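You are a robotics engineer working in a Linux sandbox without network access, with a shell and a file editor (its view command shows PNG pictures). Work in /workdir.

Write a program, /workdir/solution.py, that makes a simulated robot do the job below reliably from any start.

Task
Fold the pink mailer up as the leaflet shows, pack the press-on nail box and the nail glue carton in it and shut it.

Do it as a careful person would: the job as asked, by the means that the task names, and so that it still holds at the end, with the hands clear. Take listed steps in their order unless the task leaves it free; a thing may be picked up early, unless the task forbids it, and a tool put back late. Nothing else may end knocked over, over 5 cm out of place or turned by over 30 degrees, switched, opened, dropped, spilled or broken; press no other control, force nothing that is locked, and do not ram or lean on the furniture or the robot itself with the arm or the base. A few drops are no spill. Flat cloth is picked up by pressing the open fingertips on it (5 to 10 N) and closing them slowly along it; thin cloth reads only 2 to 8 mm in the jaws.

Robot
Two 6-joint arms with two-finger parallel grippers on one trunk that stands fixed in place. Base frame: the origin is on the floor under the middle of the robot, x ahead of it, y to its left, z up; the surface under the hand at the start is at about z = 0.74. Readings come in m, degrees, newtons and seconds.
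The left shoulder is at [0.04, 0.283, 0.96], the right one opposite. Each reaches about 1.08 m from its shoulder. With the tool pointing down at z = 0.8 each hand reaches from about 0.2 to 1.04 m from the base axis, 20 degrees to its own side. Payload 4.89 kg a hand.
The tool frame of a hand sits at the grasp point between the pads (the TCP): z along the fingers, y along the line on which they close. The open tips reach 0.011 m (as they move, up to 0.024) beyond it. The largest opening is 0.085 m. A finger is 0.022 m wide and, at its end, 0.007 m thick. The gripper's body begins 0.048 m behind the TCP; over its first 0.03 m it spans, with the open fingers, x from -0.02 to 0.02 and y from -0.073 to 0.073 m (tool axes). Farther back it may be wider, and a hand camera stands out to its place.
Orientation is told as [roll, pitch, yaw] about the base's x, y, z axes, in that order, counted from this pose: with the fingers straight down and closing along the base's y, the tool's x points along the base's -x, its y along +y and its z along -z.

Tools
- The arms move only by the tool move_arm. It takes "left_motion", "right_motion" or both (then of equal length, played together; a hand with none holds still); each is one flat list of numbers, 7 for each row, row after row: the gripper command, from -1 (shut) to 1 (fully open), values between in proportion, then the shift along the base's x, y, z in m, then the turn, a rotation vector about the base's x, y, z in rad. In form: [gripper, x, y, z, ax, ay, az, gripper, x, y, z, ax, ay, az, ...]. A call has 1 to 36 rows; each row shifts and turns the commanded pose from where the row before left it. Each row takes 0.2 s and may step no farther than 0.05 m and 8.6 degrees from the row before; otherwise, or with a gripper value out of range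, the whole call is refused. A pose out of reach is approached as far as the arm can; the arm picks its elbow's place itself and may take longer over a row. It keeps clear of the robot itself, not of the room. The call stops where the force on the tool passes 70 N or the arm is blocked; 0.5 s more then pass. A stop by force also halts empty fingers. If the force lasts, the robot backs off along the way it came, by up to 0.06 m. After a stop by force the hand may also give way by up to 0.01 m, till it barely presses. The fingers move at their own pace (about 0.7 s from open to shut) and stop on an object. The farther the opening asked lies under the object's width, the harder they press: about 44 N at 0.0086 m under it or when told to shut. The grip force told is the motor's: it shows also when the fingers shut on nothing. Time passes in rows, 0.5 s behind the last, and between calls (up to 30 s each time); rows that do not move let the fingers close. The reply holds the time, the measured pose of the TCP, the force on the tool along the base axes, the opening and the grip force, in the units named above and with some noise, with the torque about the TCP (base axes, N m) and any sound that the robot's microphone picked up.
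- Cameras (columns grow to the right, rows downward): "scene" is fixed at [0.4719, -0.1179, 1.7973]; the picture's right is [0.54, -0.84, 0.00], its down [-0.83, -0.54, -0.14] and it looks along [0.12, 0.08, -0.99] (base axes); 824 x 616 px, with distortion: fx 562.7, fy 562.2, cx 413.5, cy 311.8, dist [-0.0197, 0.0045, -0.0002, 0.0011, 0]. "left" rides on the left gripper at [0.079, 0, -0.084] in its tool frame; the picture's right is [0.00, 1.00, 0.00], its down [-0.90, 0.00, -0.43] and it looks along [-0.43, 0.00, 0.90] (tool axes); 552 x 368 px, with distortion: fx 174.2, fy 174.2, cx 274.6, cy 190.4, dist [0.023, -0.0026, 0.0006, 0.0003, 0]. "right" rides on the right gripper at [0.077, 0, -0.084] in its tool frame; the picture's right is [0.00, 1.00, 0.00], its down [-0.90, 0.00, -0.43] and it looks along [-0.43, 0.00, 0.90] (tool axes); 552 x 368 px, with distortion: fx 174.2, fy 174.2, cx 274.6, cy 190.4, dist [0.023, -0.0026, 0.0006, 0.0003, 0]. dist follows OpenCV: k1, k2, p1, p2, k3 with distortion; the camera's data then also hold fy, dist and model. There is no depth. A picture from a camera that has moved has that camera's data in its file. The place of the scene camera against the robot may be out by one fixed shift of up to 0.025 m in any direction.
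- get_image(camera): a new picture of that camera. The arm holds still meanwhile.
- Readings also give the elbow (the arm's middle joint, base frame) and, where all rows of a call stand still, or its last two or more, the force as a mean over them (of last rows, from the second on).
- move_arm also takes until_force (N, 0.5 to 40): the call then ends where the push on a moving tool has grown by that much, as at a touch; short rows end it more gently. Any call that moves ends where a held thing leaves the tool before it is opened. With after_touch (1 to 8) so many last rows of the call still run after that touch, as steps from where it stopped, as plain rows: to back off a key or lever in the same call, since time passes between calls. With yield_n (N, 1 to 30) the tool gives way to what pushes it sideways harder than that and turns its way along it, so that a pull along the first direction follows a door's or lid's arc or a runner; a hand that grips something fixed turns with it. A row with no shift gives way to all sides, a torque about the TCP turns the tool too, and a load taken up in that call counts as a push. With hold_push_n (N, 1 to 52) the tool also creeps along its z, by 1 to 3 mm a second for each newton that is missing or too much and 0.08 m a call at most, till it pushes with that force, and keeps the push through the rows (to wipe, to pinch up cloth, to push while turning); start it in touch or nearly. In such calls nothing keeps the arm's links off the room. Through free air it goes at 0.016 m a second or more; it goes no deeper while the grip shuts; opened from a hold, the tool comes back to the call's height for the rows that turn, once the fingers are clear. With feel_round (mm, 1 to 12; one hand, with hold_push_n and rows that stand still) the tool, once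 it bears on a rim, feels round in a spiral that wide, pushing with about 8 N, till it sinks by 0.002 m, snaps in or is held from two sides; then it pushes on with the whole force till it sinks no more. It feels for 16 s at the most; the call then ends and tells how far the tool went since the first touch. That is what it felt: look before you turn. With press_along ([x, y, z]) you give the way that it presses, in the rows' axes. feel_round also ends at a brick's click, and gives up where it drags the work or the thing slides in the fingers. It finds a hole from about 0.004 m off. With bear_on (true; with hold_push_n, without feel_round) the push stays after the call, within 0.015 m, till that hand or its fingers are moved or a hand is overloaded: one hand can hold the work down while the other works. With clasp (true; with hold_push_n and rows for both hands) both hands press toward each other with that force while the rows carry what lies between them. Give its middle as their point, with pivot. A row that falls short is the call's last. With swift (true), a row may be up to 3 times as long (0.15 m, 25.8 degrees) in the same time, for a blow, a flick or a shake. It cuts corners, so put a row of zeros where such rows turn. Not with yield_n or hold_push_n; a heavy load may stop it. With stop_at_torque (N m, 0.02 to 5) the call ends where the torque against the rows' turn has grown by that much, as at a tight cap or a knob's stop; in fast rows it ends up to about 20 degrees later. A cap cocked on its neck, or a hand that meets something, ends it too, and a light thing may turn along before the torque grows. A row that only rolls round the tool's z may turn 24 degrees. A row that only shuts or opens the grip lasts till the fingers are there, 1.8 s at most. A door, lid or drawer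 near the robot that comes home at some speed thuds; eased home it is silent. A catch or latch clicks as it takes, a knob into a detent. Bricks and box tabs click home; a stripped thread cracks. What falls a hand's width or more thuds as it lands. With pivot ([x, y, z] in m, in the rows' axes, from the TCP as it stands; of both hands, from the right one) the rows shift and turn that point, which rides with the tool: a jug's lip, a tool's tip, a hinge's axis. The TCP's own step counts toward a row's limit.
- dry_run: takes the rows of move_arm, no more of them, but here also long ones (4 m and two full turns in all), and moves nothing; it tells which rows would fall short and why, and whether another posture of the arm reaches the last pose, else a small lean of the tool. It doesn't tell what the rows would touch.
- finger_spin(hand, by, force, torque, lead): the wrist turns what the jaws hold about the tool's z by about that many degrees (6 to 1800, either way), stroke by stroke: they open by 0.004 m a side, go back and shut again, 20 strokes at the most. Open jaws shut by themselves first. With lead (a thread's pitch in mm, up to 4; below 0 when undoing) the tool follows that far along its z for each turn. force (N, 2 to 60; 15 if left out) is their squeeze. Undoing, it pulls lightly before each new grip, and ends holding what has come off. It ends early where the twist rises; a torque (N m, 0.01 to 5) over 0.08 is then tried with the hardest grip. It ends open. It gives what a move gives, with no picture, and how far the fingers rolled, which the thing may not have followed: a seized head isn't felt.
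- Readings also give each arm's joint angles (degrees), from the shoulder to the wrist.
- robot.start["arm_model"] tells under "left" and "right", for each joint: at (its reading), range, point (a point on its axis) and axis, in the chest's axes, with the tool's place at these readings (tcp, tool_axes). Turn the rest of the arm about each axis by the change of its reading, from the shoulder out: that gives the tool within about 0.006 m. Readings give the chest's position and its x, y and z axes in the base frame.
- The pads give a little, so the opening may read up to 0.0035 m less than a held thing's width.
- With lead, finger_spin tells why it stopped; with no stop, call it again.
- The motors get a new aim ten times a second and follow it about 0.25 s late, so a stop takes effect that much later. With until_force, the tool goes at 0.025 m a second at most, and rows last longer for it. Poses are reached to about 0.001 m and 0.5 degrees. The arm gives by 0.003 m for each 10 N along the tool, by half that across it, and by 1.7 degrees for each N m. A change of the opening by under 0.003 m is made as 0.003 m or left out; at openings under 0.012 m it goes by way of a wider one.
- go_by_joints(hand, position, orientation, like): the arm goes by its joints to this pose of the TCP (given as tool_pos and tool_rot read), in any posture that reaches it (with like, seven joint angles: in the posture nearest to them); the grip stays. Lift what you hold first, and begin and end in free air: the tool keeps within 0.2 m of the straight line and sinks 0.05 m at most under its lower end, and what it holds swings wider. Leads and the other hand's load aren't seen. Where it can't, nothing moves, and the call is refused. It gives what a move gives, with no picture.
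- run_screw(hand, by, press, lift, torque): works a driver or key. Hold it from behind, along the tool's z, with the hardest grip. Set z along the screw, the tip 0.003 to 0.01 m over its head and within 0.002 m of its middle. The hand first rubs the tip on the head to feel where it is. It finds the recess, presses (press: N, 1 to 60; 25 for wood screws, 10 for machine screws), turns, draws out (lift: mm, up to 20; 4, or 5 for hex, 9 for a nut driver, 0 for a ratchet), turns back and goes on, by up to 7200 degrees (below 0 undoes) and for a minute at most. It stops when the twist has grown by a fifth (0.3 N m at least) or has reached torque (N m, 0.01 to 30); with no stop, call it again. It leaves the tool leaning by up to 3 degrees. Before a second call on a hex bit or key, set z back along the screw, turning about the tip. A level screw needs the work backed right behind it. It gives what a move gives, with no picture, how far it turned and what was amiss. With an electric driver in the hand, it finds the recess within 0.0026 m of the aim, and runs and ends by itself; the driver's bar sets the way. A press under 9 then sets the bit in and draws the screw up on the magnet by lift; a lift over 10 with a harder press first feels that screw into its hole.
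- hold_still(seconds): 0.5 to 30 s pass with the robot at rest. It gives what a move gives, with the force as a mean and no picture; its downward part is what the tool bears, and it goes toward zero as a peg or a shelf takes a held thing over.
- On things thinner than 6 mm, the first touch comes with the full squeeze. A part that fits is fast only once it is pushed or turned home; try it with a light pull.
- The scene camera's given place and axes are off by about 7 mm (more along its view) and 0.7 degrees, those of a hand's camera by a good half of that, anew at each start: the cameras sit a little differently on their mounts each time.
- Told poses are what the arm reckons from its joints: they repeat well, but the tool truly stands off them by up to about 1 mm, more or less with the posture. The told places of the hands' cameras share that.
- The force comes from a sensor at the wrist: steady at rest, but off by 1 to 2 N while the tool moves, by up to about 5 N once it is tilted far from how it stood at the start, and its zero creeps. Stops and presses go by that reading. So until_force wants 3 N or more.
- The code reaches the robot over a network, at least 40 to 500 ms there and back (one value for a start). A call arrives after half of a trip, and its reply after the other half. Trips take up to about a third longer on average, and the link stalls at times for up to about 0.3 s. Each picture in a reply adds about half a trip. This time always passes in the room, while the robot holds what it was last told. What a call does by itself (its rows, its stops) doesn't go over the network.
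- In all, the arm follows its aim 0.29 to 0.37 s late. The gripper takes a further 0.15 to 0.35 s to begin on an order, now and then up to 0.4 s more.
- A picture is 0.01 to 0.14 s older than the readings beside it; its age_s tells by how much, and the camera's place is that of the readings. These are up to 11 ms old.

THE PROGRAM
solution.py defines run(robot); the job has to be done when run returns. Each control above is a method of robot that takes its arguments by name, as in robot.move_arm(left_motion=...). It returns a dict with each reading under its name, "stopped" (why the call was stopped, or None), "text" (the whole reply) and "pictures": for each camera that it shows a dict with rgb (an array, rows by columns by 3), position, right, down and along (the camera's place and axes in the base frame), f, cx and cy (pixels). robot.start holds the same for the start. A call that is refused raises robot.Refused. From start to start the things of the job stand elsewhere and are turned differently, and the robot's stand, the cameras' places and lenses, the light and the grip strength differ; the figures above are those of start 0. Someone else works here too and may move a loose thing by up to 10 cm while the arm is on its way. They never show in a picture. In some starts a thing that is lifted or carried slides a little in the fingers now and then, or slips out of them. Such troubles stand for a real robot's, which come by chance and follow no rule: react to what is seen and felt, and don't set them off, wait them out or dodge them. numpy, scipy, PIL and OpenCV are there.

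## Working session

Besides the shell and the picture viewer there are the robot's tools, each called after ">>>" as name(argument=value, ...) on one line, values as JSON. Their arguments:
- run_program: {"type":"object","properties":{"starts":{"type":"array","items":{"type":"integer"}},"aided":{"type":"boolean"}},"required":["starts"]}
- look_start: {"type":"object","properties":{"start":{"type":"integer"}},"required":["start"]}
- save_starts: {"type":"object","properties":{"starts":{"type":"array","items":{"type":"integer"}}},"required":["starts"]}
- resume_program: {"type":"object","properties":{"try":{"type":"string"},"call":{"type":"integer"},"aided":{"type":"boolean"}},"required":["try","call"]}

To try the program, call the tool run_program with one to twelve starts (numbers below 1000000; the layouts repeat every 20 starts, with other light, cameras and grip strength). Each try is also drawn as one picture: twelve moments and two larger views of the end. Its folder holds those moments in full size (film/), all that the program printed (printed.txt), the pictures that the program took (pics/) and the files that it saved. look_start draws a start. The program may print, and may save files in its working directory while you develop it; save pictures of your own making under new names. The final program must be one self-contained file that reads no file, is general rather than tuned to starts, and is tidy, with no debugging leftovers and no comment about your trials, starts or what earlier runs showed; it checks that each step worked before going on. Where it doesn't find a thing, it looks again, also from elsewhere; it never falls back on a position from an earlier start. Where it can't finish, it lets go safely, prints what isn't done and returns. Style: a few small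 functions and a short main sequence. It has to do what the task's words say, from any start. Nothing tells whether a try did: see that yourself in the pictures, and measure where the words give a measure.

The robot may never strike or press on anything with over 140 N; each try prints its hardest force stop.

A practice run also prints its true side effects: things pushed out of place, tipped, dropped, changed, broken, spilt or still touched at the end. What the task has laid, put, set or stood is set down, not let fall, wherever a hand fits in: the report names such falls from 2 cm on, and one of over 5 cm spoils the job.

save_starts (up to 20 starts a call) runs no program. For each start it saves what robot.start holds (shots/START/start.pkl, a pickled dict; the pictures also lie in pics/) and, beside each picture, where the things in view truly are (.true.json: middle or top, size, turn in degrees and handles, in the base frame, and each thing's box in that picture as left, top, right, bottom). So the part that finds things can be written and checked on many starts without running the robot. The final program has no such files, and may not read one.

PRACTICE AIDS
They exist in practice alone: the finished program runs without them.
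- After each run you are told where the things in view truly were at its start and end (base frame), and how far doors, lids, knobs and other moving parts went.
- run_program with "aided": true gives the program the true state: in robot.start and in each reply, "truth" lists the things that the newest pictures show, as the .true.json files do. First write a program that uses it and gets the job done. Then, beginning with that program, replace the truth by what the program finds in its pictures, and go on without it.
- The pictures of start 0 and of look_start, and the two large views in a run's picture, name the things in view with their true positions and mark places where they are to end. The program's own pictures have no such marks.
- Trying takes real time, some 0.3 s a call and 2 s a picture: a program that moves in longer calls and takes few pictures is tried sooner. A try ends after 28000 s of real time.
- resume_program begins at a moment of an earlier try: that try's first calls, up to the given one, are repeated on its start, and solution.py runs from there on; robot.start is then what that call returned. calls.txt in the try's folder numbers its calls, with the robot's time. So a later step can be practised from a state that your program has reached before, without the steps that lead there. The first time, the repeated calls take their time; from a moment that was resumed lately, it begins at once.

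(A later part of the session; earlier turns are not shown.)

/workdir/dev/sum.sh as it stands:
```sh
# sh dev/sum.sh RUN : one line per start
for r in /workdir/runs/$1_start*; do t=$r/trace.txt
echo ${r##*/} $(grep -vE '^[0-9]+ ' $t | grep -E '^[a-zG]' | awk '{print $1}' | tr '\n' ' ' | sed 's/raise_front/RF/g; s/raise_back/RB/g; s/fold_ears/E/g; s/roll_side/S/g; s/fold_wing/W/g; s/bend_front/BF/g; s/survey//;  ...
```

```bash
cd /workdir; cat dev/f/1_see.py
```

```text
# ---------------------------------------------------------------- the mailer's model

def both_halves(half):
    return half+[(u, -v) for u, v in half[::-1]]


def blank():
    """The blank's panels, each with its parent, a point and the axis of its crease, and its outline."""
    tuck = [(217.6, 77.1), (249, 77), (257, 75.3), (264, 70.8), (268.6, 64), (270.2, 56)]
    ear = [(57, 90), (57, 136), (60, 139.4), (95, 139.4), (109.5, 113.5), (110.7, 90)]
    wing = [(115.5, 82), (119, 94.5), (127, 106.8), (142.4, 120.8), (162, 131.8), (194, 131.2), (211.6, 82)]
    panels = {'floor': (None, (0, 0), (0, 0), both_halves([(-54, 93), (54, 93)])),
              'front': ('floor', (-54, 0), (0, 1), both_halves([(-112.5, 10), (-112.5, 90), (-54, 90)])),
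              'back': ('floor', (54, 0), (0, -1), both_halves([(54, 90), (113, 90)])),
              'lid': ('back', (113, 0), (0, -1), both_halves([(113, 82), (217.6, 82)])),
              'tuck': ('lid', (217.6, 0), (0, -1), both_halves(tuck))}
    for s in HANDS:
        for name, parent, crease, outline in (
                ('front ear', 'front', 90, [(-u, v) for u, v in ear]),
                ('back ear', 'back', 90, ear),
                ('outer', 'floor', 93.2, [(-55.5, 93.2), (-55.5, 152.4), (55.5, 152.4), (55.5, 93.2)]),
                ('top', ('outer', s), 152.4, [(-52, 152.4), (-52, 159.1), (52, 159.1), (52, 152.4)]),
                ('inner', ('top', s), 159.1, [(-51, 159.1), (-48.3, 216.6), (48.3, 216.6), (51, 159.1)]),
                ('wing', 'lid', 82, wing)):
            panels[name, s] = parent, (0, s*crease), (s, 0), [(u, s*v) for u, v in outline]
    return panels


def rim(corners):
    """Points along an outline; with each, a second one farther along and a third one outside."""
    points = []
    for p, q in zip(corners, np.roll(corners, -1, 0)):
        length = np.linalg.norm(q-p)
        along = (q-p)/length
        outward = np.array([along[1], -along[0]])
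        outward *= np.sign((p-corners.mean(0)) @ outward)
        count = int(length/6+0.3)
        points += [p+(q-p)*(k+0.5)/count+[[0, 0], along, outward] for k in range(count)]
    return np.array(points)


PANELS = blank()
CREASES = list(PANELS)[1:]
OUTLINES = {name: np.array(panel[3], float) for name, panel in PANELS.items()}
RIMS = {name: rim(outline) for name, outline in OUTLINES.items()}
# How far a fit may expect the mailer's place, and each camera's shift and turn on its mount, to be off.
PLACE = {'x': 30, 'y': 30, 'yaw': 10}
MOUNTS = {('mount', s, i): leeway for s in HANDS for i, leeway in enumerate((3, 3, 8, 0.3, 0.3, 0.3))}


def frames(state):
    """Turn and shift that take each panel from the flat blank to where it is."""
    origin = np.array([state['x'], state['y'], TABLE+1.5+54*sin(abs(state['tilt']))])
    placed = {None: (turn('yz', -state['tilt'], state['yaw']), origin)}
    for name, (parent, point, axis, _) in PANELS.items():
        R, t = placed[parent]
        point, bend = np.append(point, 0), cv2.Rodrigues(np.radians(state.get(name, 0))*np.append(axis, 0.))[0]
        placed[name] = R @ bend, t+R @ (point-bend @ point)
    return placed


# ---------------------------------------------------------------- seeing

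WOOD = np.array([185, 148, 100])
GRIPPER = [[(34, 40*s, z) for s in HANDS for z in (-60, -80)]]
GRIPPER += [[(13, 40*s, 14), (13, 53*s, 14), (15, 38*s, -25), (15, 58*s, -25)] for s in HANDS]
GRIPPER += [[(18, 38*s, -25), (18, 68*s, -30), (22, 8*s, -70), (18, 76*s, -70)] for s in HANDS]


def likely(*signs):
    """1 where all these are well above zero, -1 where one is well below."""
    return np.clip(np.min(signs, 0)/0.12, -1, 1)


def across(image, at, normal, offsets):
    return cv2.remap(image, np.float32(at[:, None]+normal[:, None]*offsets[:, None]), None, cv2.INTER_LINEAR)


def disc(radius):
    return cv2.getStructuringElement(cv2.MORPH_ELLIPSE, (2*int(radius)+1,)*2)


class View:
    """A hand camera's picture, with its own gripper masked and its colours balanced on the table's wood."""

    def __init__(self, picture, side, tool):
        self.picture, self.side = picture, side
        self.centre, self.axes = np.array(picture['position'])*1000, np.array([picture[k] for k in ('right', 'down', 'along')])
        parts = [tool[0]+[(x*i, y, z) for x, y, z in part for i in (-1, 1)] @ tool[1].T for part in GRIPPER]
        self.clear = 1-self.fill(cv2.convexHull(np.float32(self.project({}, part))) for part in parts)
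        rgb = cv2.GaussianBlur(np.float32(picture['rgb']), (0, 0), 0.8)
        lit = rgb[(self.clear > 0) & (rgb.sum(2) > np.median(rgb.sum(2)))]
        pinkness = np.log(lit+4) @ [1, -2, 1]
        rgb *= WOOD/lit[pinkness <= np.percentile(pinkness, 35)].mean(0)
        r, g, b = self.logs = np.log(rgb+4).transpose(2, 0, 1)
        self.pinkness, self.pink = rgb @ np.float32([1, -2, 1]), likely(r+b-2*g-0.17)*self.clear
        self.sure = np.float32(cv2.erode(np.uint8(self.pink > 0), disc(1)))-cv2.erode(np.uint8(self.pink < 0), disc(2))

    def like_good(self, side, inside):
        """Likeness to the white and purple box, or to the green carton, which may glare and looks redder inside the mailer."""
        r, g, b = self.logs
        if side < 0:
            return np.minimum(likely(g-r+0.35 if inside else (g+b)/2-r+0.2), np.maximum(likely(4.6-g), 0.2))
        return np.maximum(np.minimum(likely(2*(b-r+0.3), r-4), 0.5), 3*likely(b-r+0.2, r+b-2*g-0.25)+2)

    def project(self, state, points):
        mount = np.array([state.get(('mount', self.side, i), 0.) for i in range(6)])
        q = (points-self.centre) @ self.axes.T @ cv2.Rodrigues(np.radians(mount[3:]))[0]+mount[:3]
        x, y = np.moveaxis(np.clip(q[..., :2]/np.maximum(q[..., 2:], 1), -4, 4), -1, 0)
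        (k1, k2, p1, p2, _), r = self.picture['dist'], np.minimum(x*x+y*y, 5)
        k = 1+r*(k1+r*k2)
        x, y = x*k+2*p1*x*y+p2*(r+2*x*x), y*k+p1*(r+2*y*y)+2*p2*x*y
        return np.stack([self.picture['f']*x+self.picture['cx'], self.picture['fy']*y+self.picture['cy']], -1)

    def on_faces(self, state, placed, points):
        """Pixels of each panel's points, taken on the face that it turns toward the camera."""
        def face(name, R, t):
            return points[name] @ R[:, :2].T+t+R[:, 2]*np.clip(R[:, 2] @ (self.centre-t), -1.5, 1.5)
        return self.project(state, np.concatenate([face(name, *placed[name]) for name in PANELS]))

    def fill(self, polygons):
        mask = np.zeros(self.picture['rgb'].shape[:2], np.uint8)
        for polygon in polygons:
            cv2.fillConvexPoly(mask, np.int32(polygon*8), 1, shift=3)
        return mask

    def silhouette(self, state, placed):
        ends = np.cumsum([len(outline) for outline in OUTLINES.values()])
        return self.fill(np.split(self.on_faces(state, placed, OUTLINES), ends[:-1]))

    def edges(self, state, reach):
        """Which rim points lie on the silhouette, their normals, where the pink ends across each, and whether it does."""
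        placed = frames(state)
        at, along, outside = self.on_faces(state, placed, RIMS).transpose(1, 0, 2)
        normal = (along-at)[:, ::-1]*[1, -1]
        normal *= np.sign(np.sum(normal*(outside-at), 1, keepdims=True))/(np.linalg.norm(normal, axis=1, keepdims=True)+1e-9)
        free = np.float32(self.clear > self.silhouette(state, placed))
        chosen = across(free, at, normal, np.array([2, 3.5])).min(1) > 0.5
        offsets = np.arange(-reach-2, reach+2.1, 0.5)
        profile = across(self.pink, at, normal, offsets)
        drop = np.minimum(profile[:, :-8], -profile[:, 8:])+(profile[:, 3:-5]-profile[:, 5:-3])/2
        best = np.argmax(drop-abs(offsets[4:-4])*0.7/reach, 1)
        at, found = at+normal*offsets[best+4, None], drop[np.arange(len(at)), best] > 0.7
        for _ in range(2):
            profile = across(self.pinkness, at, normal, np.arange(-2.5, 2.6, 0.5))
            share = (profile[:, 1:-1]-profile[:, -1:])/np.maximum(profile[:, :1]-profile[:, -1:], 3)
            at = at+normal*(np.clip(share, 0, 1).sum(1, keepdims=True)-4.5)/2
        return chosen, normal[chosen], at[chosen], found[chosen]


def cover(views, state):
    """Surely pink pixels less surely other ones inside the mailer's silhouettes."""
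    placed = frames(state)
    return sum(view.sure[view.silhouette(state, placed) > 0].sum() for view in views)


def refine(views, state, leeway, reaches=(12, 8, 5, 3, 3, 2)):
    """Fits the values named in leeway to the pink's edges; also gives the share of the outline that then fits."""
    def misses(state):
        placed = frames(state)
        return np.concatenate([np.sum((view.on_faces(state, placed, RIMS)[chosen, 0]-at)*normal, 1)
                               for view, (chosen, normal, at, _) in zip(views, edges)])
    start, stiffness = state, np.array(list(leeway.values()), float)**-2
    for reach in reaches:
        edges = [view.edges(state, reach) for view in views]
        miss, found = misses(state), np.concatenate([edge[3] for edge in edges])
        slopes = np.array([(misses({**state, key: state[key]+0.05})-miss)/0.05 for key in leeway])
        weighted, strayed = slopes*found/(1+(3*miss/reach)**2), np.array([state[key]-start[key] for key in leeway])
        change = np.linalg.solve(weighted @ slopes.T+np.diag(stiffness), weighted @ miss+stiffness*strayed)
        state = {**state, **{key: state[key]-step for key, step in zip(leeway, change)}}
    return state, np.sum(found & (abs(miss) < 1.5))/max(len(miss), 50)


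def follow(views, state, hoped):
    """Fits the mailer to the pictures, when its creases may be as before, as hoped, or anywhere else."""
    doubt, expected = 25, {**state, **hoped}  # an unexpected shape has to explain this many pixels more
    guesses = [{**state, **{key: to+k*(state[key]-to) for key, to in hoped.items()}} for k in (0, 0.2, 0.45, 0.7, 1)]
    guesses = [refine(views, guess, PLACE, (12, 8, 5))[0] for guess in guesses[:5 if hoped else 1]]
    state = max(guesses, key=lambda guess: cover(views, guess)-doubt*(guess is not guesses[0]))
    changes = np.array([0, 4, -4, 8, -8, 16, -16, 25, -25, 35, -35, 45, -45, 57, -57, 70, -70, 90, -90])
    for key in [key for key in CREASES if key in hoped or len(views) > 1]*2:
        angles = np.append(np.clip(expected[key]+changes, -25*(key == 'lid'), max(92, expected[key])), state[key])
        surprise = abs(angles-expected[key])
        angle = angles[np.argmax([cover(views, {**state, key: angle}) for angle in angles]-doubt*(surprise > 1)-surprise/2)]
        if angle != state[key]:
            state = refine(views, {**state, key: angle}, PLACE, (5, 3))[0]
    leeway = {key: 6 if key in hoped or abs(state[key]-expected[key]) > 1 else 1.5 for key in CREASES}
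    return refine(views, state, {**PLACE, **dict.fromkeys(hoped, 6), **leeway})


def search(views, state):
    """Finds a mailer that has been moved, on a coarse grid of places and turns and then on a finer one."""
    for shifts, twists in ((range(-125, 126, 25), range(-48, 49, 16)), (range(-16, 17, 8), range(-12, 13, 4))):
        tried = [{**state, 'x': state['x']+x, 'y': state['y']+y, 'yaw': state['yaw']+yaw}
                 for x, y, yaw in itertools.product(shifts, shifts, twists)]
        state = max(tried, key=lambda guess: cover(views, guess))
    return state


def spot(views, state, likeness, outlines, z, near, span, cell, turns):
    """Matches a flat shape to a plan of the views' likeness at height z; gives the best score, x, y and yaw."""
    reach = max(np.linalg.norm(outline, axis=1).max() for outline in outlines)+12
    half, edge = int(reach/cell), int((span+reach)/cell)
    x, y = np.meshgrid(*(centre+cell*np.arange(-edge, edge+1) for centre in near))
    ground = np.stack([x, y, np.full(x.shape, TABLE+z)], -1)
    plan = np.max([cv2.remap(np.where(view.clear, likeness(view), -1), np.float32(view.project(state, ground)), None,
                             cv2.INTER_LINEAR, borderValue=-1) for view in views], 0)
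    plan, found = cv2.morphologyEx(plan, cv2.MORPH_CLOSE, disc(6/cell)), []
    for yaw in turns:
        shape = np.zeros((2*half+1,)*2, np.uint8)
        for outline in outlines:
            cv2.fillConvexPoly(shape, np.int32((outline @ turn('z', -yaw)[:2, :2]/cell+half)*8), 1, shift=3)
        ring = cv2.dilate(shape, disc(9/cell))-shape
        scores = cv2.matchTemplate(plan, np.float32(shape/shape.sum()-0.5*ring/ring.sum()), cv2.TM_CCORR)
        _, score, _, (i, j) = cv2.minMaxLoc(scores)
        found.append((score, x[j+half, i+half], y[j+half, i+half], yaw))
    return max(found)


def spot_good(views, state, side, near, span, z=17, inside=False):
    """A good's x, y and yaw if the views show its top within this span, else None."""
    def match(*where):
        return spot(views, state, lambda view: view.like_good(side, inside), [outline], z, *where)
    outline = np.array(both_halves([(-1, 1), (1, 1)]))*GOODS[side][1:3]/2
    _, x, y, yaw = match(near, span, 3, range(-90, 90, 6))
    score, *place = match((x, y), 25, 1, yaw+np.arange(-12, 13, 1.5))
    return np.array(place) if score > (0.95 if side > 0 else 0.6) else None
```

```bash
cd /workdir; grep -l "leant\|blocked" runs/03[2-7]*/trace.txt runs/03[2-7]*/printed.txt 2>/dev/null; grep -c "leant on\|blocked" runs/03[2-7]*/trace.txt | grep -v ':0'; sh dev/sum.sh 037; ls dev runs/037_start32 | head -100
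```

```text
runs/032_start13/trace.txt
runs/037_start32/trace.txt
runs/032_start13/printed.txt
runs/032_start13/trace.txt:6
runs/037_start32/trace.txt:22
037_start13 RF .. S1. S1 S1 S-1 OK | T | press:444 press:444 | short 0 thud 0 [3,50,0] z20 [-2,22,90] z20 q0.89
037_start21 RF RF .. S-1. S-1 S1 OK | F F F T | press:444 press:444 | short 0 thud 0 [7,50,-1] z20 [3,19,-87] z28 tilt10 q0.88
037_start22 RF .. S1. S1 S-1 OK | T | press:444 lock_side:689 | short 0 thud 0 [3,50,-1] z20 [-2,25,-89] z20 q0.85
037_start23 RF .. S-1. S-1 S1 OK | T | lock_side:689 press:444 | short 0 thud 0 [4,52,0] z20 [-2,23,-87] z20 q0.90
037_start26 RF RF .. S1. S1 S1 S-1 OK | F F F F F T | press:444 press:444 | short 0 thud 0 [-4,48,-0] z20 [-7,24,89] z20 q0.90
037_start30 RF .. S-1. S-1 S1 OK | F T | press:444 press:444 | short 0 thud 0 [4,52,-0] z20 [-0,23,-90] z20 q0.87
037_start32 RF .. S1. S1 S1 S-1 lean_lid pack-1 pack1 W1 W-1 shut: shut shut: shut shut: shut shut: shut shut: shut shut: shut Gave | T | press:444 lock_side:689 | short 0 thud 0 [8,48,-0] z20 [-3,25,87] z20 q0.92
037_start34 RF RF .. S1. S1 S-1 OK | F F F F F T | press:444 press:444 | short 0 thud 0 [4,50,-1] z20 [-2,23,89] z20 q0.91
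037_start35 RF .. S1. S1 S-1 OK | T | press:444 lock_side:689 | short 0 thud 0 [4,50,-0] z20 [-0,24,-87] z20 q0.91
037_start37 RF .. S1. S1 S-1 OK | F T | lock_side:689 lock_side:691 | short 0 thud 0 [4,52,-0] z20 [-0,28,-90] z20 q0.90
037_start39 RF .. S-1. S-1 S-1. S-1 S1 OK shut. shut. shut | T | press:444 press:444 | short 0 thud 0 [1,51,0] z20 [-4,24,-87] z20 q0.89
037_start44 RF .. S-1. S-1 S1 OK | F T | press:444 lock_side:691 | short 0 thud 0 [1,55,-1] z20 [1,24,88] z20 q0.89
dev:
build.sh
core.py
draw.py
e1.py
e2.py
e3.py
e4.py
e5.py
e6.py
e7.py
f
from.py
gt.py
gt2.py
gt3.py
lay.py
lib.py
loc.py
loc0.py
m1.py
m2.py
m3.py
mr.py
prof.py
res.py
see.py
sheet.py
show.py
sim.py
st.py
steps.py
steps2.py
steps_032.py
steps_035.py
steps_037.py
steps_old1.py
steps_old2.py
steps_old3.py
sum.sh
t1.py
t2.py
t3.py
t4.py
vis.py
vt.py
vt2.py

runs/037_start32:
calls.txt
film
film.png
log001_survey_left.pkl
log002_survey_right.pkl
log003_survey_left.pkl
log004_survey_right.pkl
log005_survey_left.pkl
log006_survey_right.pkl
log007_raise_front_left.pkl
log008_raise_front_right.pkl
log009_raise_back_right.pkl
log010_raise_back_left.pkl
log011_raise_back_right.pkl
log012_centre_left.pkl
log013_centre_right.pkl
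log014_bend_front_left.pkl
log015_bend_front_right.pkl
log016_fold_ears-1_left.pkl
log017_fold_ears-1_right.pkl
log018_fold_ears1_left.pkl
log019_fold_ears1_right.pkl
log020_roll_side1_right.pkl
log021_roll_side1_left.pkl
log022_roll_side1_right.pkl
log023_roll_side1_left.pkl
log024_roll_side1_right.pkl
log025_roll_side-1_left.pkl
log026_roll_side-1_right.pkl
log027_lean_lid_left.pkl
log028_lean_lid_right.pkl
log029_pack-1_right.pkl
log030_pack-1_right.pkl
log031_pack-1_right.pkl
log032_pack-1_right.pkl
log033_pack-1_left.pkl
log034_pack-1_right.pkl
log035_pack1_left.pkl
log036_pack1_left.pkl
log037_pack1_left.pkl
log038_pack1_left.pkl
log039_pack1_left.pkl
log040_pack1_left.pkl
log041_pack1_left.pkl
log042_pack1_right.pkl
log043_fold_wing1_left.pkl
log044_fold_wing1_right.pkl
log045_fold_wing-1_left.pkl
log046_fold_wing-1_right.pkl
log047_shut_left.pkl
log048_shut_right.pkl
```

```bash
cd /workdir; cat dev/sim.py; cat dev/loc.py dev/st.py; tail -40 runs/037_start32/trace.txt | cut -c1-330
```

```text
"""Own rough MuJoCo stand-in for the robot and the mailer (development only)."""
import numpy as np, mujoco, cv2, pickle, json
from scipy.spatial import ConvexHull
from scipy.spatial.transform import Rotation as Rot
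R0 = np.diag([-1., 1., -1.])
def S(v): return ' '.join(f'{x:.6g}' for x in np.ravel(v))
import os
TH = 1.5; MU = float(os.environ.get('MU', 1.2)); HARD = float(os.environ.get('HARD', 1))
def panels():
    P = {}  # name: parent, pivot(u,v), axis, polygon, width
    P['floor'] = (None, (0, 0), None, [(-54, -93), (54, -93), (54, 93), (-54, 93)], 0)
    P['front wall'] = ('floor', (-54, 0), (0, 1, 0), [(-54, -90), (-112.5, -90), (-112.5, 90), (-54, 90)], 180)
    P['back wall'] = ('floor', (54, 0), (0, -1, 0), [(54, -90), (113, -90), (113, 90), (54, 90)], 180)
    P['lid'] = ('back wall', (113, 0), (0, -1, 0), [(113, -82), (217.6, -82), (217.6, 82), (113, 82)], 164)
    P['tuck flap'] = ('lid', (217.6, 0), (0, -1, 0), [(217.6, -76), (254, -76), (265, -71), (270, -60), (270, 60), (265, 71), (254, 76), (217.6, 76)], 152)
    for n, s in (('left', 1), ('right', -1)):
        ax = (s, 0, 0)
        for e, q in (('front', -1), ('back', 1)):
            P[f'{n} {e} ear'] = (f'{e} wall', (q*84, s*90), ax, [(q*(54+r), s*(90+t)) for t, r in [(0, 3), (45, 3), (48, 6), (48, 41), (22, 55), (0, 57)]], 54)
        P[f'{n} outer wall'] = ('floor', (0, s*93.2), ax, [(u, s*v) for u, v in [(-55.5, 93.2), (55.5, 93.2), (55.5, 152.4), (-55.5, 152.4)]], 111)
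        P[f'{n} wall top'] = (f'{n} outer wall', (0, s*152.4), ax, [(u, s*v) for u, v in [(-52, 152.4), (52, 152.4), (52, 159.1), (-52, 159.1)]], 104)
        P[f'{n} inner wall'] = (f'{n} wall top', (0, s*159.1), ax, [(u, s*v) for u, v in [(-51, 159.1), (51, 159.1), (48.5, 216.5), (-48.5, 216.5)]], 102)
        P[f'{n} lid wing'] = ('lid', (164, s*82), ax, [(u, s*v) for u, v in [(116, 82), (120, 94), (128, 106), (143, 120), (162, 131), (196, 131), (212, 82)]], 96)
    return P
def hand_xml(h, bit):
    ct = f'contype="{bit}" conaffinity="{1|(6^bit)}"'
    def box(p, s, n, rgba='.2 .2 .2 1', extra=''): return f'<geom name="{h}_{n}" type="box" pos="{S(np.array(p)/1e3)}" size="{S(np.array(s)/1e3)}" {ct} rgba="{rgba}" mass="0.01" friction="{MU}" priority="1" {extra}/>'
    def bar(a, b, hx, hy, n):
        a, b = np.array(a, float), np.array(b, float); d = b-a
        return box((0, *(a+b)/2), (hx, hy, np.linalg.norm(d)/2+3), n, extra=f'euler="{-np.arctan2(d[0], d[1])} 0 0"')
    x = f'<body name="{h}" gravcomp="1"><freejoint name="{h}"/><inertial pos="0 0 0" mass="3" diaginertia=".03 .03 .03"/><body name="{h}_base" pos="0 0 -0.0484" gravcomp="1">'
    x += f'<geom name="{h}_body" type="cylinder" pos="0 0 .006" size=".0375 .056" {ct} rgba=".3 .3 .3 1" mass=".01"/>'
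    x += box((0, 0, 70), (24, 30, 9), 'neck')+box((0, 0, 83), (17, 16, 7), 'palm')
    x += box((79, 0, 50), (14, 14, 11), 'cam', '.1 .1 .4 1', 'euler="0 -0.445 0"')+box((52, 0, 44), (20, 4, 4), 'strut')
    for k, q in (('a', '1 0 0 0'), ('b', '0 0 0 1')):
        j = lambda n, e: f'<joint name="{h}_{n}{k}" axis="1 0 0" {e} solimplimit="0.95 0.99 0.001" solreflimit="0.005 1"/>'
        x += f'<body quat="{q}" gravcomp="1"><body pos="0 0.0306 0.0549" gravcomp="1">'+j('driver', 'range="0 0.8" armature="0.005" damping="0.1"')+bar((0, 0), (31.5, -4.5), 9, 6, 'drv'+k)
        x += f'<body name="{h}_coupler{k}" pos="0 0.0315 -0.0045" gravcomp="1">'+j('coupler', 'range="-1.57 0" armature="0.001"')+bar((0, 0), (6, 48), 13.5, 5.5, 'cpl'+k)+'</body></body>'
        x += '<body pos="0 0.0132 0.0609" gravcomp="1">'+j('spring', 'range="-0.297 0.8" armature="0.001" stiffness="0.05" springref="2.62" damping="0.00125"')+bar((0, 0), (37, 44), 19, 5.5, 'knk'+k)
        x += f'<body name="{h}_follower{k}" pos="0 0.055 0.0375" gravcomp="1">'+j('follower', 'range="-0.873 0.873" armature="0.001" pos="0 -0.018 0.0065"')+bar((0, 0), (-14, 12), 13.5, 5, 'fol'+k)
        x += box((0, -15.7, 29), (7.5, 3, 15.5), 'back'+k)+box((0, -22.2, 32.27), (11, 3.5, 18.75), 'pad'+k, '.6 .6 .6 1')+'</body></body></body>'
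    return x+'</body></body>'
class Refused(Exception): pass
class Sim:
    Refused = Refused
    def __init__(s, start=9, keep=0.55, tau=0.22, mu_table=0.4, shift=(0, 0, 0)):
        s.keep, s.tau = keep, tau; s.lag = .16; s.soft = False
        st = pickle.load(open(f'/workdir/shots/{start}/start.pkl', 'rb')); s.model = st['arm_model']; T = {}
        for c in ('scene', 'left', 'right'):
            for t in json.load(open(f'/workdir/shots/{start}/pics/000_{c}.true.json'))['things']: T[t['name']] = t
        s.P = panels(); mesh = ''
        def body(n):
            nonlocal mesh
            par, piv, ax, poly, w = s.P[n]
            v = [((u-piv[0])/1e3, (t-piv[1])/1e3, z*TH/1e3) for u, t in poly for z in (-1, 1)]
            mesh += f'<mesh name="{n}" vertex="{S(v)}"/>'
            if par is None:
                m = T['pink mailer']
                x = f'<body name="{n}" pos="{m["centre"][0]+shift[0]} {m["centre"][1]+shift[1]} 0.7415" euler="0 0 {np.radians(m["yaw"]+90+shift[2])}"><joint type="free" armature="0"/>'
            else:
                pp = s.P[par][1]
                x = f'<body name="{n}" pos="{(piv[0]-pp[0])/1e3} {(piv[1]-pp[1])/1e3} 0"><joint name="{n}" axis="{S(ax)}" armature="2e-5" damping="{w*2e-5}" range="-3 {1.73 if "top" in n else 2.09 if "inner" in n else 1.9 if "tuck" in n else 3.1}"/>'
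            A = np.array(poly, float); rectl = len(poly) == 4 and 'inner' not in n
            shape = f'type="box" pos="{S(np.append(A.mean(0)-piv, 0)/1e3)}" size="{S(np.append(np.ptp(A, axis=0)/2, TH)/1e3)}"' if rectl else f'type="mesh" mesh="{n}"'
            col = '.9 .55 .65 1' if 'ear' not in n and 'wing' not in n else '.95 .75 .5 1'
            x += f'<geom name="{n}" {shape} density="170" rgba="{col}" contype="1" conaffinity="1" friction="{mu_table}"/>'
            return x+''.join(body(c) for c in s.P if s.P[c][0] == n)+'</body>'
        x = body('floor')
        for n, col in (('press-on nail box', '.6 .4 .8 1'), ('nail glue carton', '.1 .4 .2 1')):
            t = T[n]
            x += f'<body name="{n}" pos="{t["centre"][0]} {t["centre"][1]} 0.7485" euler="0 0 {np.radians(t["yaw"])}"><freejoint/><geom name="{n}" type="box" size="{S(np.array(t["size"])/2)}" mass=".03" rgba="{col}" friction="{mu_table}"/></body>'
        act = ten = ''; eq = ''.join(f'<joint name="lock {n}" active="false" joint1="{n} wall" polycoef="1.545 0 0 0 0" solref="0.008 1"/>' for n in ('front', 'back'))
        for h in ('left', 'right'):
            sg = 1 if h == 'left' else -1
            for k in 'ab': eq += f'<connect anchor="0 0 0" body1="{h}_follower{k}" body2="{h}_coupler{k}" solimp="0.99 0.999 0.001" solref="0.003 1"/>'
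            for k in 'ab': eq += f'<joint name="{h}_stiff{k}" joint1="{h}_coupler{k}" solimp="0.99 0.999 0.001" solref="0.003 1"/>'
            eq += f'<joint joint1="{h}_drivera" joint2="{h}_driverb" solimp="0.95 0.99 0.001" solref="0.005 1"/>'
            for q in (-1, 1): eq += f'<connect name="{h}_tab{q}" active="false" anchor="{q*.028} {sg*.0574} 0" body1="{h} inner wall" body2="floor" solref="0.01 1"/>'
            ten += f'<fixed name="{h}"><joint joint="{h}_drivera" coef=".5"/><joint joint="{h}_driverb" coef=".5"/></fixed>'
            act += f'<position name="{h}" tendon="{h}" kp="60" kv="3" forcerange="-5 5"/>'
        xml = f'''<mujoco><compiler angle="radian"/><option timestep="0.001" cone="elliptic" impratio="10" integrator="implicitfast" noslip_iterations="3"/>
        <default><geom solref="0.003 1" solimp="0.98 0.999 0.001"/></default><asset>{mesh}</asset><worldbody>
        <geom name="table" type="box" pos="0.8 0 0.72" size="0.7 0.7 0.02" rgba=".8 .7 .5 1" friction="{mu_table}"/>{x}{hand_xml('left', 2)}{hand_xml('right', 4)}</worldbody>
        <equality>{eq}</equality><tendon>{ten}</tendon><actuator>{act}</actuator></mujoco>'''
        s.m = m = mujoco.MjModel.from_xml_string(xml); s.d = d = mujoco.MjData(m)
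        s.cmd = {}; s.aim = {}; s.g = {}; s.q = {}
        for h in ('left', 'right'):
            p = np.array(st[h+'_tool_pos']); s.cmd[h] = [p, R0.copy()]; s.aim[h] = [p.copy(), R0.copy()]; s.g[h] = 1.
            d.joint(h).qpos = [*(p-R0 @ [0, 0, .09]), 0, 0, 1, 0]
            a = m.joint(h).dofadr[0]; m.dof_damping[a:a+3] = 230; m.dof_damping[a+3:a+6] = 2
            s.q[h] = np.zeros(7)
            for q in (-1, 1): m.eq_data[m.equality(f'{h}_tab{q}').id, 3:6] = [q*.028, (.0862 if h == 'left' else -.0862), .0018]
        s.cr = [n for n in s.P if n != 'floor']; s.jid = np.array([m.joint(n).id for n in s.cr]); s.qa = m.jnt_qposadr[s.jid]
        s.ty = np.array([s.P[n][4] for n in s.cr])/180*tau; s.ty = s.ty*[HARD if 'top' in n else 1 for n in s.cr]; s.top = np.full(len(s.cr), np.radians(7.5)); s.low = 0*s.top
        s.frames = []; s.warned = set(); s.sound = []; s.quiet = False; s.focus = None; s.hits = {}
        s.crease(); mujoco.mj_forward(m, d); s.start = s.reply(None); s.start['arm_model'] = s.model
    def crease(s):
        q = s.d.qpos[s.qa]; y = np.radians(7.5)
        s.top = np.maximum(s.top, abs(q))
        lo = np.where(q > 1.9*y, s.keep*(q-y), q-1.9*y); hi = np.where(q < -1.9*y, s.keep*(q+y), q+np.where(s.top > 1.9*y, 1.2*y, 1.9*y))
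        s.low = rest = np.clip(s.low, np.minimum(lo, hi), hi); far = np.maximum(s.top, 1.9*y)
        s.m.qpos_spring[s.qa] = rest; s.m.jnt_stiffness[s.jid] = s.ty*np.interp(far, [.8, 1.5], [1.35, 1])/(far-(s.top > 1.9*y)*s.keep*(far-y))
    def pose(s, h):
        b = s.d.body(h); R = b.xmat.reshape(3, 3); return b.xpos+R @ [0, 0, .09], R.copy()
    def wrench(s, h):
        p, R = s.pose(h); pa, Ra = s.aim[h]
        f = 2700*((pa-Ra[:, 2]*.02)-(p-R[:, 2]*.02)); z = R[:, 2]*.07
        M = Ra @ R.T; w = .5*np.array([M[2, 1]-M[1, 2], M[0, 2]-M[2, 0], M[1, 0]-M[0, 1]])
        return f, 34*w+np.array([z[1]*f[2]-z[2]*f[1], z[2]*f[0]-z[0]*f[2], z[0]*f[1]-z[1]*f[0]]), R
    def force(s, h):
        return -s.wrench(h)[0]
    def opening(s, h): return float(np.linalg.norm(s.d.geom(h+'_pada').xpos-s.d.geom(h+'_padb').xpos)-.007)
    def advance(s, T, vel, until=None, f0=None, push=None):
        m, d = s.m, s.d; n = int(round(T/.004))
        dR = {h: Rot.from_rotvec(vel[h][3:]*.004).as_matrix() for h in vel}
        for i in range(n):
            for k, h in enumerate(('left', 'right')):
                if h in vel: s.cmd[h] = [s.cmd[h][0]+vel[h][:3]*.004, dR[h] @ s.cmd[h][1]]
                if push and h in vel: s.cmd[h][0] = s.cmd[h][0]+push[1]*.004*np.clip((push[0]+s.force(h) @ push[1])*.0007, -.03, .03)
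                M = s.cmd[h][1] @ s.aim[h][1].T; v = np.r_[s.cmd[h][0]-s.aim[h][0], .5*(M[2, 1]-M[1, 2]), .5*(M[0, 2]-M[2, 0]), .5*(M[1, 0]-M[0, 1])]/s.lag
                if abs(v).max() > 1e-6: s.aim[h] = [s.aim[h][0]+v[:3]*.004, cv2.Rodrigues(v[3:]*.004)[0] @ s.aim[h][1]]
                f, t, R = s.wrench(h); a = m.joint(h).dofadr[0]; z = s.aim[h][1][:, 2]*.09; w = v[3:]
                d.qfrc_applied[a:a+3] = f+230*(v[:3]-np.array([w[1]*z[2]-w[2]*z[1], w[2]*z[0]-w[0]*z[2], w[0]*z[1]-w[1]*z[0]])); d.qfrc_applied[a+3:a+6] = R.T @ (t+2*w)
                half = (s.g[h]+1)/2*42.5; goal = np.arcsin(37/57.5)-np.arcsin((half-5.7)/57.5)+(.02 if s.g[h] <= -1 else 0)
                d.ctrl[k] += np.clip(goal-d.ctrl[k], -.0046, .0046)
            s.crease(); mujoco.mj_step(m, d, 4)
            if i % 5 == 0:
                s.latch()
                for h in vel:
                    if until and np.any(vel[h]) and np.linalg.norm(s.force(h)-f0[h]) > until: return h
        s.contacts()
    def latch(s):
        for h, sg in (('left', 1), ('right', -1)):
            e = s.m.equality(h+'_tab1').id
            if s.d.eq_active[e]: continue
            a, f = s.d.body(h+' inner wall'), s.d.body('floor')
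            p = f.xmat.reshape(3, 3).T @ (a.xpos+a.xmat.reshape(3, 3) @ [0, sg*.0574, 0]-f.xpos)
            if np.linalg.norm(p-[0, sg*.0862, .0018]) < .002:
                s.d.eq_active[e] = s.d.eq_active[s.m.equality(h+'_tab-1').id] = 1; s.d.eq_active[s.m.equality('lock front').id] = s.d.eq_active[s.m.equality('lock back').id] = 1; s.sound.append('click'); print(f'   [sim {s.d.time:.1f}] {h} tabs click')
    def contacts(s):
        f = np.zeros(6)
        for i, c in enumerate(s.d.contact):
            a, b = sorted(s.m.geom(g).name for g in c.geom)
            ha, hb = '_' in a, '_' in b
            if not (ha or hb): continue
            fine = lambda n: '_pad' in n or '_back' in n
            if (ha and hb) or not fine(a if ha else b):
                mujoco.mj_contactForce(s.m, s.d, i, f)
                if f[0] > .3 and (a, b) not in s.warned:
                    s.warned.add((a, b)); print(f'   [sim {s.d.time:.1f}] contact {a} / {b} {f[0]:.1f} N')
    def fk(s, h, q):
        M = s.model[h]; R = np.eye(3); t = np.zeros(3); pts = []; ax = []
        for p, a, x in zip(M['point'], M['axis'], q):
            p = np.array(p)+[0, 0, .96]; a = np.array(a); pts.append(R @ p+t); ax.append(R @ a)
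            if a.any(): Q = Rot.from_rotvec(a*x).as_matrix(); t = R @ (p-Q @ p)+t; R = R @ Q
        return R @ (np.array(M['tcp'])+[0, 0, .96])+t, R @ np.array(M['tool_axes']).T, np.array(pts), np.array(ax)
    def ik(s, h):
        p, R = s.cmd[h]; q = s.q[h]; M = s.model[h]
        for _ in range(12):
            P, Q, pts, ax = s.fk(h, q); e = np.r_[p-P, .2*Rot.from_matrix(R @ Q.T).as_rotvec()]
            if np.linalg.norm(e) < 2e-4: break
            J = np.vstack([np.cross(ax, P-pts).T, .2*ax.T]); q = q+J.T @ np.linalg.solve(J @ J.T+1e-5*np.eye(6), e)
            q = np.radians(np.clip(np.degrees(q)+M['at'], *np.array(M['range']).T)-M['at'])
        s.q[h] = q; deg = np.degrees(q)+M['at']
        if np.linalg.norm(e) > 2e-3: s.warn(f'{h} out of reach {deg.round()}', (h, 'reach'))
        if abs(deg[5]) < 15 or abs(deg[5]) > 165: s.warn(f'{h} wrist near singular {deg.round()}', (h, 'sing'))
        n = ax[1]*np.sign(ax[1] @ (pts[4]-pts[5])); w1 = pts[5]+n*.127; el = pts[3]
        return [(el, el-n*.13, .06), (el, w1, .045), (w1+n*.05, w1-n*.05, .042), (pts[5]+(pts[5]-pts[6])*.55, pts[5], .042), (w1, pts[5], .04), (pts[5], pts[6], .04), (pts[6]-Q[:, 2]*.03, P-Q[:, 2]*.17, .04)]
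    def warn(s, text, key):
        if key not in s.warned: s.warned.add(key); print(f'   [sim {s.d.time:.1f}] {text}')
    def arms(s):
        s.caps = {h: s.ik(h) for h in ('left', 'right')}; t = np.linspace(0, 1, 12)[:, None]
        pts = {h: (np.vstack([a+t*(b-a) for a, b, r in c]), np.repeat([r for a, b, r in c], 12)) for h, c in s.caps.items()}
        (A, ra), (B, rb) = pts['left'], pts['right']; D = np.linalg.norm(A[:, None]-B, axis=2)-ra[:, None]-rb
        if D.min() < .02: i, j = np.unravel_index(D.argmin(), D.shape); s.warn(f'arms {D.min()*1e3:.0f} mm apart, links {i//12},{j//12}', ('arms', D.min() < 0))
        for h, (A, r) in pts.items():
            if (A[:, 2]-r).min() < .76: s.warn(f'{h} arm {((A[:, 2]-r).min()-.74)*1e3:.0f} mm over table', (h, 'low'))
            if (A[:, 0]-r)[A[:, 2] < .86].min(initial=1) < .15: s.warn(f'{h} arm near trunk', (h, 'trunk'))
    def move_arm(s, left_motion=None, right_motion=None, until_force=None, **kw):
        M = {h: np.reshape(v, (-1, 7)) for h, v in (('left', left_motion), ('right', right_motion)) if v is not None}
        stop = None; f0 = {h: s.force(h) for h in M}
        for i in range(len(next(iter(M.values())))):
            T = .2
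            for h in M:
                r = M[h][i]; assert np.linalg.norm(r[1:4]) <= .05001 and np.degrees(np.linalg.norm(r[4:])) <= (24 if np.allclose(np.cross(r[4:], s.cmd[h][1][:, 2]), 0, atol=2e-3) else 8.6) and abs(r[0]) <= 1, r
                if until_force: T = max(T, np.ceil(np.linalg.norm(r[1:4])/.025/.004)*.004)
                if abs(r[0]-s.g[h]) > 1e-6 and not r[1:].any(): T = max(T, np.ceil((.3+abs(r[0]-s.g[h])*.35)/.004)*.004)
                s.g[h] = r[0]
                for k in 'ab': s.d.eq_active[s.m.equality(h+'_stiff'+k).id] = abs(r[0]) > .95 and not s.soft
            hit = s.advance(T, {h: M[h][i, 1:]/T for h in M}, until_force or 70, f0, (kw['hold_push_n'], np.array(kw['press_along'])) if 'hold_push_n' in kw else None)
            s.arms()
            if hit:
                stop = f'stopped in row {i+1} ({hit} hand): the force on the tool '+('changed by as much as was asked' if until_force else 'passed its limit')
                s.cmd[hit][0] = s.aim[hit][0] = s.aim[hit][0]+.7*(s.pose(hit)[0]-s.aim[hit][0]); break
        s.advance(.7, {}); return s.reply(stop)
    def hold_still(s, seconds): s.advance(min(seconds, 1), {}); return s.reply(None)
    def get_image(s, camera):
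        r = s.reply(None); p, R = s.pose(camera); C = np.array([[0, 1, 0], [-.902, 0, -.431], [-.431, 0, .902]]) @ R.T; c = p+R @ [.079, 0, -.084]
        W, H, f = 552, 368, 174.2; img = np.full((H, W, 3), (185, 148, 100), np.float32); Z = np.zeros((H, W))
        for g, (V, col) in enumerate(s.solids(False), 1):
            n = s.m.geom(g).name; Q = (V-c) @ C.T
            if Q[:, 2].min() < .012 or n in (camera+'_cam', camera+'_strut'): continue
            col = (40, 38, 36) if '_' in n else (25, 55, 40) if 'glue' in n else (180, 140, 190) if 'nail' in n else (200, 128, 138)
            hull = ConvexHull(Q); P = Q[:, :2]/Q[:, 2:]*f+[274.6, 190.4]
            for tri, eq in zip(hull.simplices, hull.equations):
                if eq[3] < 1e-6: continue
                lo = np.maximum(np.floor(P[tri].min(0)).astype(int), 0); hi = np.minimum(np.ceil(P[tri].max(0)).astype(int)+1, (W, H))
                if (hi <= lo).any(): continue
                X, Y = np.meshgrid(np.arange(lo[0], hi[0]), np.arange(lo[1], hi[1])); T = P[tri]
                e = np.array([(T[(i+1) % 3, 0]-T[i, 0])*(Y-T[i, 1])-(T[(i+1) % 3, 1]-T[i, 1])*(X-T[i, 0]) for i in range(3)])
                z = -(eq[0]*(X-274.6)/f+eq[1]*(Y-190.4)/f+eq[2])/eq[3]; sl = np.s_[lo[1]:hi[1], lo[0]:hi[0]]; ok = ((e >= 0).all(0) | (e <= 0).all(0)) & (z > Z[sl])
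                side = 'nail' in n and abs((eq[:3] @ C)[2]) < .5
                Z[sl][ok] = z[ok]; img[sl][ok] = np.array((90, 60, 45) if side else col)*(.7+.3*abs((eq[:3] @ C)[2]))
        img = np.uint8(np.clip(cv2.GaussianBlur(img, (0, 0), .7)+np.random.randn(H, W, 3)*2, 0, 255)); s.last = img
        r['pictures'] = {camera: dict(rgb=img, position=c+C.T @ [.002, -.002, .006], right=C[0], down=C[1], along=C[2], f=f, fy=f, cx=274.6, cy=190.4, dist=[0]*5)}; return r
    def truth(s):
        out = []
        for n in list(s.P)+['press-on nail box', 'nail glue carton']:
            b = s.d.body(n); R = b.xmat.reshape(3, 3); t = {'name': 'pink mailer' if n == 'floor' else ('pink mailer '+n if n in s.P else n), 'centre': b.xpos.round(4).tolist()}
            t['yaw'] = round(float(np.degrees(np.arctan2(R[1, 0], R[0, 0])))-(90 if n == 'floor' else 0), 1); t['tilt'] = round(float(np.degrees(np.arccos(min(1, R[2, 2])))))
            if n in s.cr: t['now'] = round(float(np.degrees(s.d.joint(n).qpos[0])), 1); t['handles'] = [t['centre']]
            out.append(t)
        return out
    def reply(s, stop):
        r = {'stopped': stop, 'time': round(s.d.time, 1), 'truth': s.truth(), 'text': ' '.join(s.sound), 'pictures': {}}; s.sound = []
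        for h in ('left', 'right'):
            p, R = s.pose(h)
            r.update({h+'_tool_pos': p.round(4).tolist(), h+'_tool_rot': Rot.from_matrix(R @ R0).as_euler('xyz', degrees=True).round(1).tolist(), h+'_wrist_force': s.force(h).round(1).tolist(), h+'_torque': [0, 0, 0],
                      h+'_opening': round(max(0, s.opening(h)), 4), h+'_grasp_force': round(abs(float(s.d.actuator(h).force[0]))*9, 1), h+'_joint angles': (np.degrees(s.q[h])+s.model[h]['at']).round(1).tolist()})
        return r
    def solids(s, arms):
        m, d = s.m, s.d; a = np.linspace(0, 2*np.pi, 12, endpoint=False)
        for g in range(1, m.ngeom):
            z = m.geom_size[g]
            if m.geom_type[g] == 6: V = np.array([(i, j, k) for i in (-1, 1) for j in (-1, 1) for k in (-1, 1)])*z
            elif m.geom_type[g] == 5: V = np.array([(z[0]*np.cos(t), z[0]*np.sin(t), k*z[1]) for t in a for k in (-1, 1)])
            else: i = m.geom_dataid[g]; V = m.mesh_vert[m.mesh_vertadr[i]:][:m.mesh_vertnum[i]]
            c = m.geom_rgba[g, :3].copy()
            if m.geom(g).name.startswith('right_'): c = c+[.0, .15, .25]
            yield V @ d.geom_xmat[g].reshape(3, 3).T+d.geom_xpos[g], c
        if arms:
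            for caps in s.caps.values():
                for p, q, r in caps:
                    w = (q-p)/np.linalg.norm(q-p); e = np.cross(w, [.3, .5, .81]); e /= np.linalg.norm(e); f = np.cross(w, e)
                    yield np.array([x+r*(e*np.cos(t)+f*np.sin(t)) for t in a for x in (p, q)]), np.array([.75, .8, .85])
    def render(s, az, el, span=.42, size=(330, 270), at=None, arms=False):
        f = s.d.body('floor'); at = f.xpos+f.xmat.reshape(3, 3) @ (np.array(at if at is not None else (0, 0, 70))/1e3)
        az = np.radians(az)+np.arctan2(f.xmat[3], f.xmat[0]); el = np.radians(el)
        fw = np.array([np.cos(az)*np.cos(el), np.sin(az)*np.cos(el), -np.sin(el)]); rt = np.array([np.sin(az), -np.cos(az), 0]); dn = np.cross(fw, rt)
        W, H = size; img = np.full((H, W, 3), (215, 205, 180), np.uint8); Z = np.full((H, W), 9.); ID = np.zeros((H, W), int); C = np.array([rt, dn, fw])
        for k, (V, col) in enumerate(s.solids(arms)):
            Q = (V-at) @ C.T; Q[:, :2] = Q[:, :2]*W/span+[W/2, H/2]; hull = ConvexHull((V-at) @ C.T)
            for tri, eq in zip(hull.simplices, hull.equations):
                if eq[2] > -1e-4: continue
                lo = np.maximum(np.floor(Q[tri, :2].min(0)).astype(int), 0); hi = np.minimum(np.ceil(Q[tri, :2].max(0)).astype(int)+1, (W, H))
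                if (hi <= lo).any(): continue
                mk = np.zeros((hi[1]-lo[1], hi[0]-lo[0]), np.uint8); cv2.fillConvexPoly(mk, np.round((Q[tri, :2]-lo)*16).astype(np.int32), 1, shift=4)
                X, Y = np.meshgrid((np.arange(lo[0], hi[0])-W/2)*span/W, (np.arange(lo[1], hi[1])-H/2)*span/W)
                z = np.clip(-(eq[3]+eq[0]*X+eq[1]*Y)/eq[2], Q[tri, 2].min(), Q[tri, 2].max()); sl = np.s_[lo[1]:hi[1], lo[0]:hi[0]]; ok = (mk > 0) & (z < Z[sl])
                Z[sl][ok] = z[ok]; ID[sl][ok] = k+1; img[sl][ok] = np.clip(255*col*(.6+.45*abs(eq[:3] @ [.35, .6, .72])), 0, 255)
        e = (ID != np.roll(ID, 1, 0)) | (ID != np.roll(ID, 1, 1)); img[e] = img[e]//2
        return img
    def shot(s, tag, views=((20, 30), (-90, 0)), **kw):
        for az, el in views:
            im = s.render(az, el, **kw); cv2.putText(im, str(tag), (4, 14), 0, .5, (0, 0, 0), 1); s.frames.append(im)
    def sheet(s, n=4, path='/workdir/view/s.png'):
        F = s.frames+[np.zeros_like(s.frames[0])]*(-len(s.frames) % n)
        cv2.imwrite(path, np.vstack([np.hstack(F[i:i+n]) for i in range(0, len(F), n)])[..., ::-1])
    def save(s, path):
        pickle.dump((s.d.qpos.copy(), s.d.ctrl.copy(), s.d.eq_active.copy(), s.top, s.low, s.cmd, s.aim, s.g, s.q, s.d.time), open(path, 'wb'))
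    def load(s, path):
        s.d.qpos[:], s.d.ctrl[:], s.d.eq_active[:], s.top, s.low, s.cmd, s.aim, s.g, s.q, s.d.time = pickle.load(open(path, 'rb'))
        s.crease(); mujoco.mj_forward(s.m, s.d); s.advance(.1, {}); s.arms(); s.start = s.reply(None); s.start['arm_model'] = s.model
import sys,time
from sim import Sim
exec(open('../solution.py').read())
r=Sim(int(sys.argv[1])); t=time.time(); run(r); print(time.time()-t); r.shot('end'); r.sheet(2)
import sys,time,os
from sim import Sim
os.environ['NOSAVE']=os.environ.get('NOSAVE','1')
exec(open('../solution.py').read())
r=Sim(int(os.environ.get('START',18))); r.load('/tmp/%s.pkl'%sys.argv[1]); job=Job(r); vars(job).update(pickle.load(open('/tmp/%s.job'%sys.argv[1],'rb')))
def shots(tag, views=((20,30),(-90,0)), **k): r.shot(tag, views, **k); print(tag, *[f"{short(NAMES[t['name'][12:]])}{t['now']:.0f}" for t in r.truth() if abs(t.get('now',0))>3])
try: exec(sys.argv[2])
finally:
    if r.frames: r.sheet(4 if len(r.frames)<17 else 6)
shut c247 p50 t563 517,87,-4 q0.93 [+0.0 +1.2 -0.4]
248 shut:927 t569.3 | F[0,1,0] o85.2 g0 | F[5,2,2] o85.2 g0 hardest press of base, trunk or arm so far: 76 N stops so far: 2
249 pin:448 t570.8 | F[0,1,0] o85.2 g0 | F[5,3,2] o85.2 g0 the right forearm leant on something, up to 18 N hardest press of base, trunk or arm so far: 76 N stops so far: 2
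250 pin:450 t572.7 | F[0,1,-1] o85.2 g0 | F[5,2,2] o85.2 g0 the right forearm leant on something, up to 74 N hardest press of base, trunk or arm so far: 76 N stops so far: 3 stopped in row 3 (right hand): the arm was blocked (forearm on something outside); the commanded pose is now the measured one
 STOP 250 pin:450 stopped in row 3 (right hand): the arm was blocked (forearm on something outside); the com
shut: stopped in row 3 (right hand): the arm was blocked (forearm on something outside); the commanded pose is now the measured one
251 back_off:971 t574.9 | F[0,0,-1] o85.2 g0 | F[5,2,2] o85.2 g0 hardest press of base, trunk or arm so far: 76 N stops so far: 3
252 back_off:971 t577.3 | F[0,1,0] o85.2 g0 | F[5,3,2] o85.2 g0 hardest press of base, trunk or arm so far: 76 N stops so far: 3
253 views_from:393 t581.8 | F[0,1,0] o85.2 g0 | F[2,1,0] o85.2 g0 hardest press of base, trunk or arm so far: 76 N stops so far: 3
shut c255 p52 t582 517,87,-4 q0.93 [-0.0 +1.2 -0.3]
256 shut:927 t587.8 | F[0,1,0] o85.2 g0 | F[5,3,3] o85.2 g0 hardest press of base, trunk or arm so far: 76 N stops so far: 3
257 pin:448 t589.3 | F[0,1,0] o85.2 g0 | F[5,2,2] o85.2 g0 the right forearm leant on something, up to 53 N hardest press of base, trunk or arm so far: 76 N stops so far: 3
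258 pin:450 t591.1 | F[0,1,0] o85.2 g0 | F[5,2,2] o85.2 g0 the right forearm leant on something, up to 76 N hardest press of base, trunk or arm so far: 76 N stops so far: 4 stopped in row 3 (right hand): the arm was blocked (forearm on something outside); the commanded pose is now the measured one
 STOP 258 pin:450 stopped in row 3 (right hand): the arm was blocked (forearm on something outside); the com
shut: stopped in row 3 (right hand): the arm was blocked (forearm on something outside); the commanded pose is now the measured one
259 back_off:971 t593.3 | F[0,0,-1] o85.2 g0 | F[4,3,2] o85.2 g0 hardest press of base, trunk or arm so far: 76 N stops so far: 4
260 back_off:971 t595.6 | F[0,0,-1] o85.2 g0 | F[5,3,2] o85.2 g0 hardest press of base, trunk or arm so far: 76 N stops so far: 4
261 views_from:393 t600.2 | F[0,1,0] o85.2 g0 | F[2,1,0] o85.2 g0 hardest press of base, trunk or arm so far: 76 N stops so far: 4
shut c263 p54 t600 517,87,-4 q0.92 [-0.1 +1.2 -0.4]
264 shut:927 t606.3 | F[0,1,0] o85.2 g0 | F[5,2,3] o85.2 g0 hardest press of base, trunk or arm so far: 76 N stops so far: 4
265 pin:448 t607.8 | F[0,1,0] o85.2 g0 | F[5,2,3] o85.2 g0 the right forearm leant on something, up to 32 N hardest press of base, trunk or arm so far: 76 N stops so far: 4
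266 pin:450 t609.7 | F[0,1,-1] o85.2 g0 | F[5,2,2] o85.2 g0 the right forearm leant on something, up to 76 N hardest press of base, trunk or arm so far: 76 N stops so far: 5 stopped in row 3 (right hand): the arm was blocked (forearm on something outside); the commanded pose is now the measured one
 STOP 266 pin:450 stopped in row 3 (right hand): the arm was blocked (forearm on something outside); the com
shut: stopped in row 3 (right hand): the arm was blocked (forearm on something outside); the commanded pose is now the measured one
267 back_off:971 t612.0 | F[0,0,-1] o85.2 g0 | F[5,2,2] o85.2 g0 hardest press of base, trunk or arm so far: 76 N stops so far: 5
268 back_off:971 t614.2 | F[0,1,-1] o85.2 g0 | F[5,2,2] o85.2 g0 hardest press of base, trunk or arm so far: 76 N stops so far: 5
269 views_from:393 t618.7 | F[0,0,0] o85.2 g0 | F[2,0,0] o85.2 g0 hardest press of base, trunk or arm so far: 76 N stops so far: 5
shut c271 p56 t619 517,87,-4 q0.93 [+0.0 +1.0 -0.4]
272 shut:927 t624.9 | F[0,0,0] o85.2 g0 | F[5,2,3] o85.2 g0 hardest press of base, trunk or arm so far: 76 N stops so far: 5
273 pin:448 t626.4 | F[0,1,0] o85.2 g0 | F[5,3,2] o85.2 g0 hardest press of base, trunk or arm so far: 76 N stops so far: 5
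274 pin:450 t628.4 | F[0,1,-1] o85.2 g0 | F[4,2,2] o85.2 g0 the right forearm leant on something, up to 69 N hardest press of base, trunk or arm so far: 76 N stops so far: 6 stopped in row 4 (right hand): the arm was blocked (forearm on something outside); the commanded pose is now the measured one
 STOP 274 pin:450 stopped in row 4 (right hand): the arm was blocked (forearm on something outside); the com
shut: stopped in row 4 (right hand): the arm was blocked (forearm on something outside); the commanded pose is now the measured one
275 back_off:971 t630.6 | F[1,0,-1] o85.2 g0 | F[5,2,2] o85.2 g0 hardest press of base, trunk or arm so far: 76 N stops so far: 6
276 back_off:971 t632.9 | F[0,1,0] o85.2 g0 | F[5,2,2] o85.2 g0 hardest press of base, trunk or arm so far: 76 N stops so far: 6
277 views_from:393 t637.4 | F[0,1,0] o85.2 g0 | F[2,0,0] o85.2 g0 hardest press of base, trunk or arm so far: 76 N stops so far: 6
shut c279 p58 t637 517,87,-4 q0.93 [+0.0 +1.0 -0.4]
Gave up: shut did not work. Not done: shut, press_lid
280 back_off:971 t640.9 | F[0,0,-1] o85.2 g0 | F[2,1,0] o85.2 g0 hardest press of base, trunk or arm so far: 76 N stops so far: 6
281 back_off:971 t643.2 | F[0,1,-1] o85.2 g0 | F[2,1,0] o85.2 g0 hardest press of base, trunk or arm so far: 76 N stops so far: 6
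```

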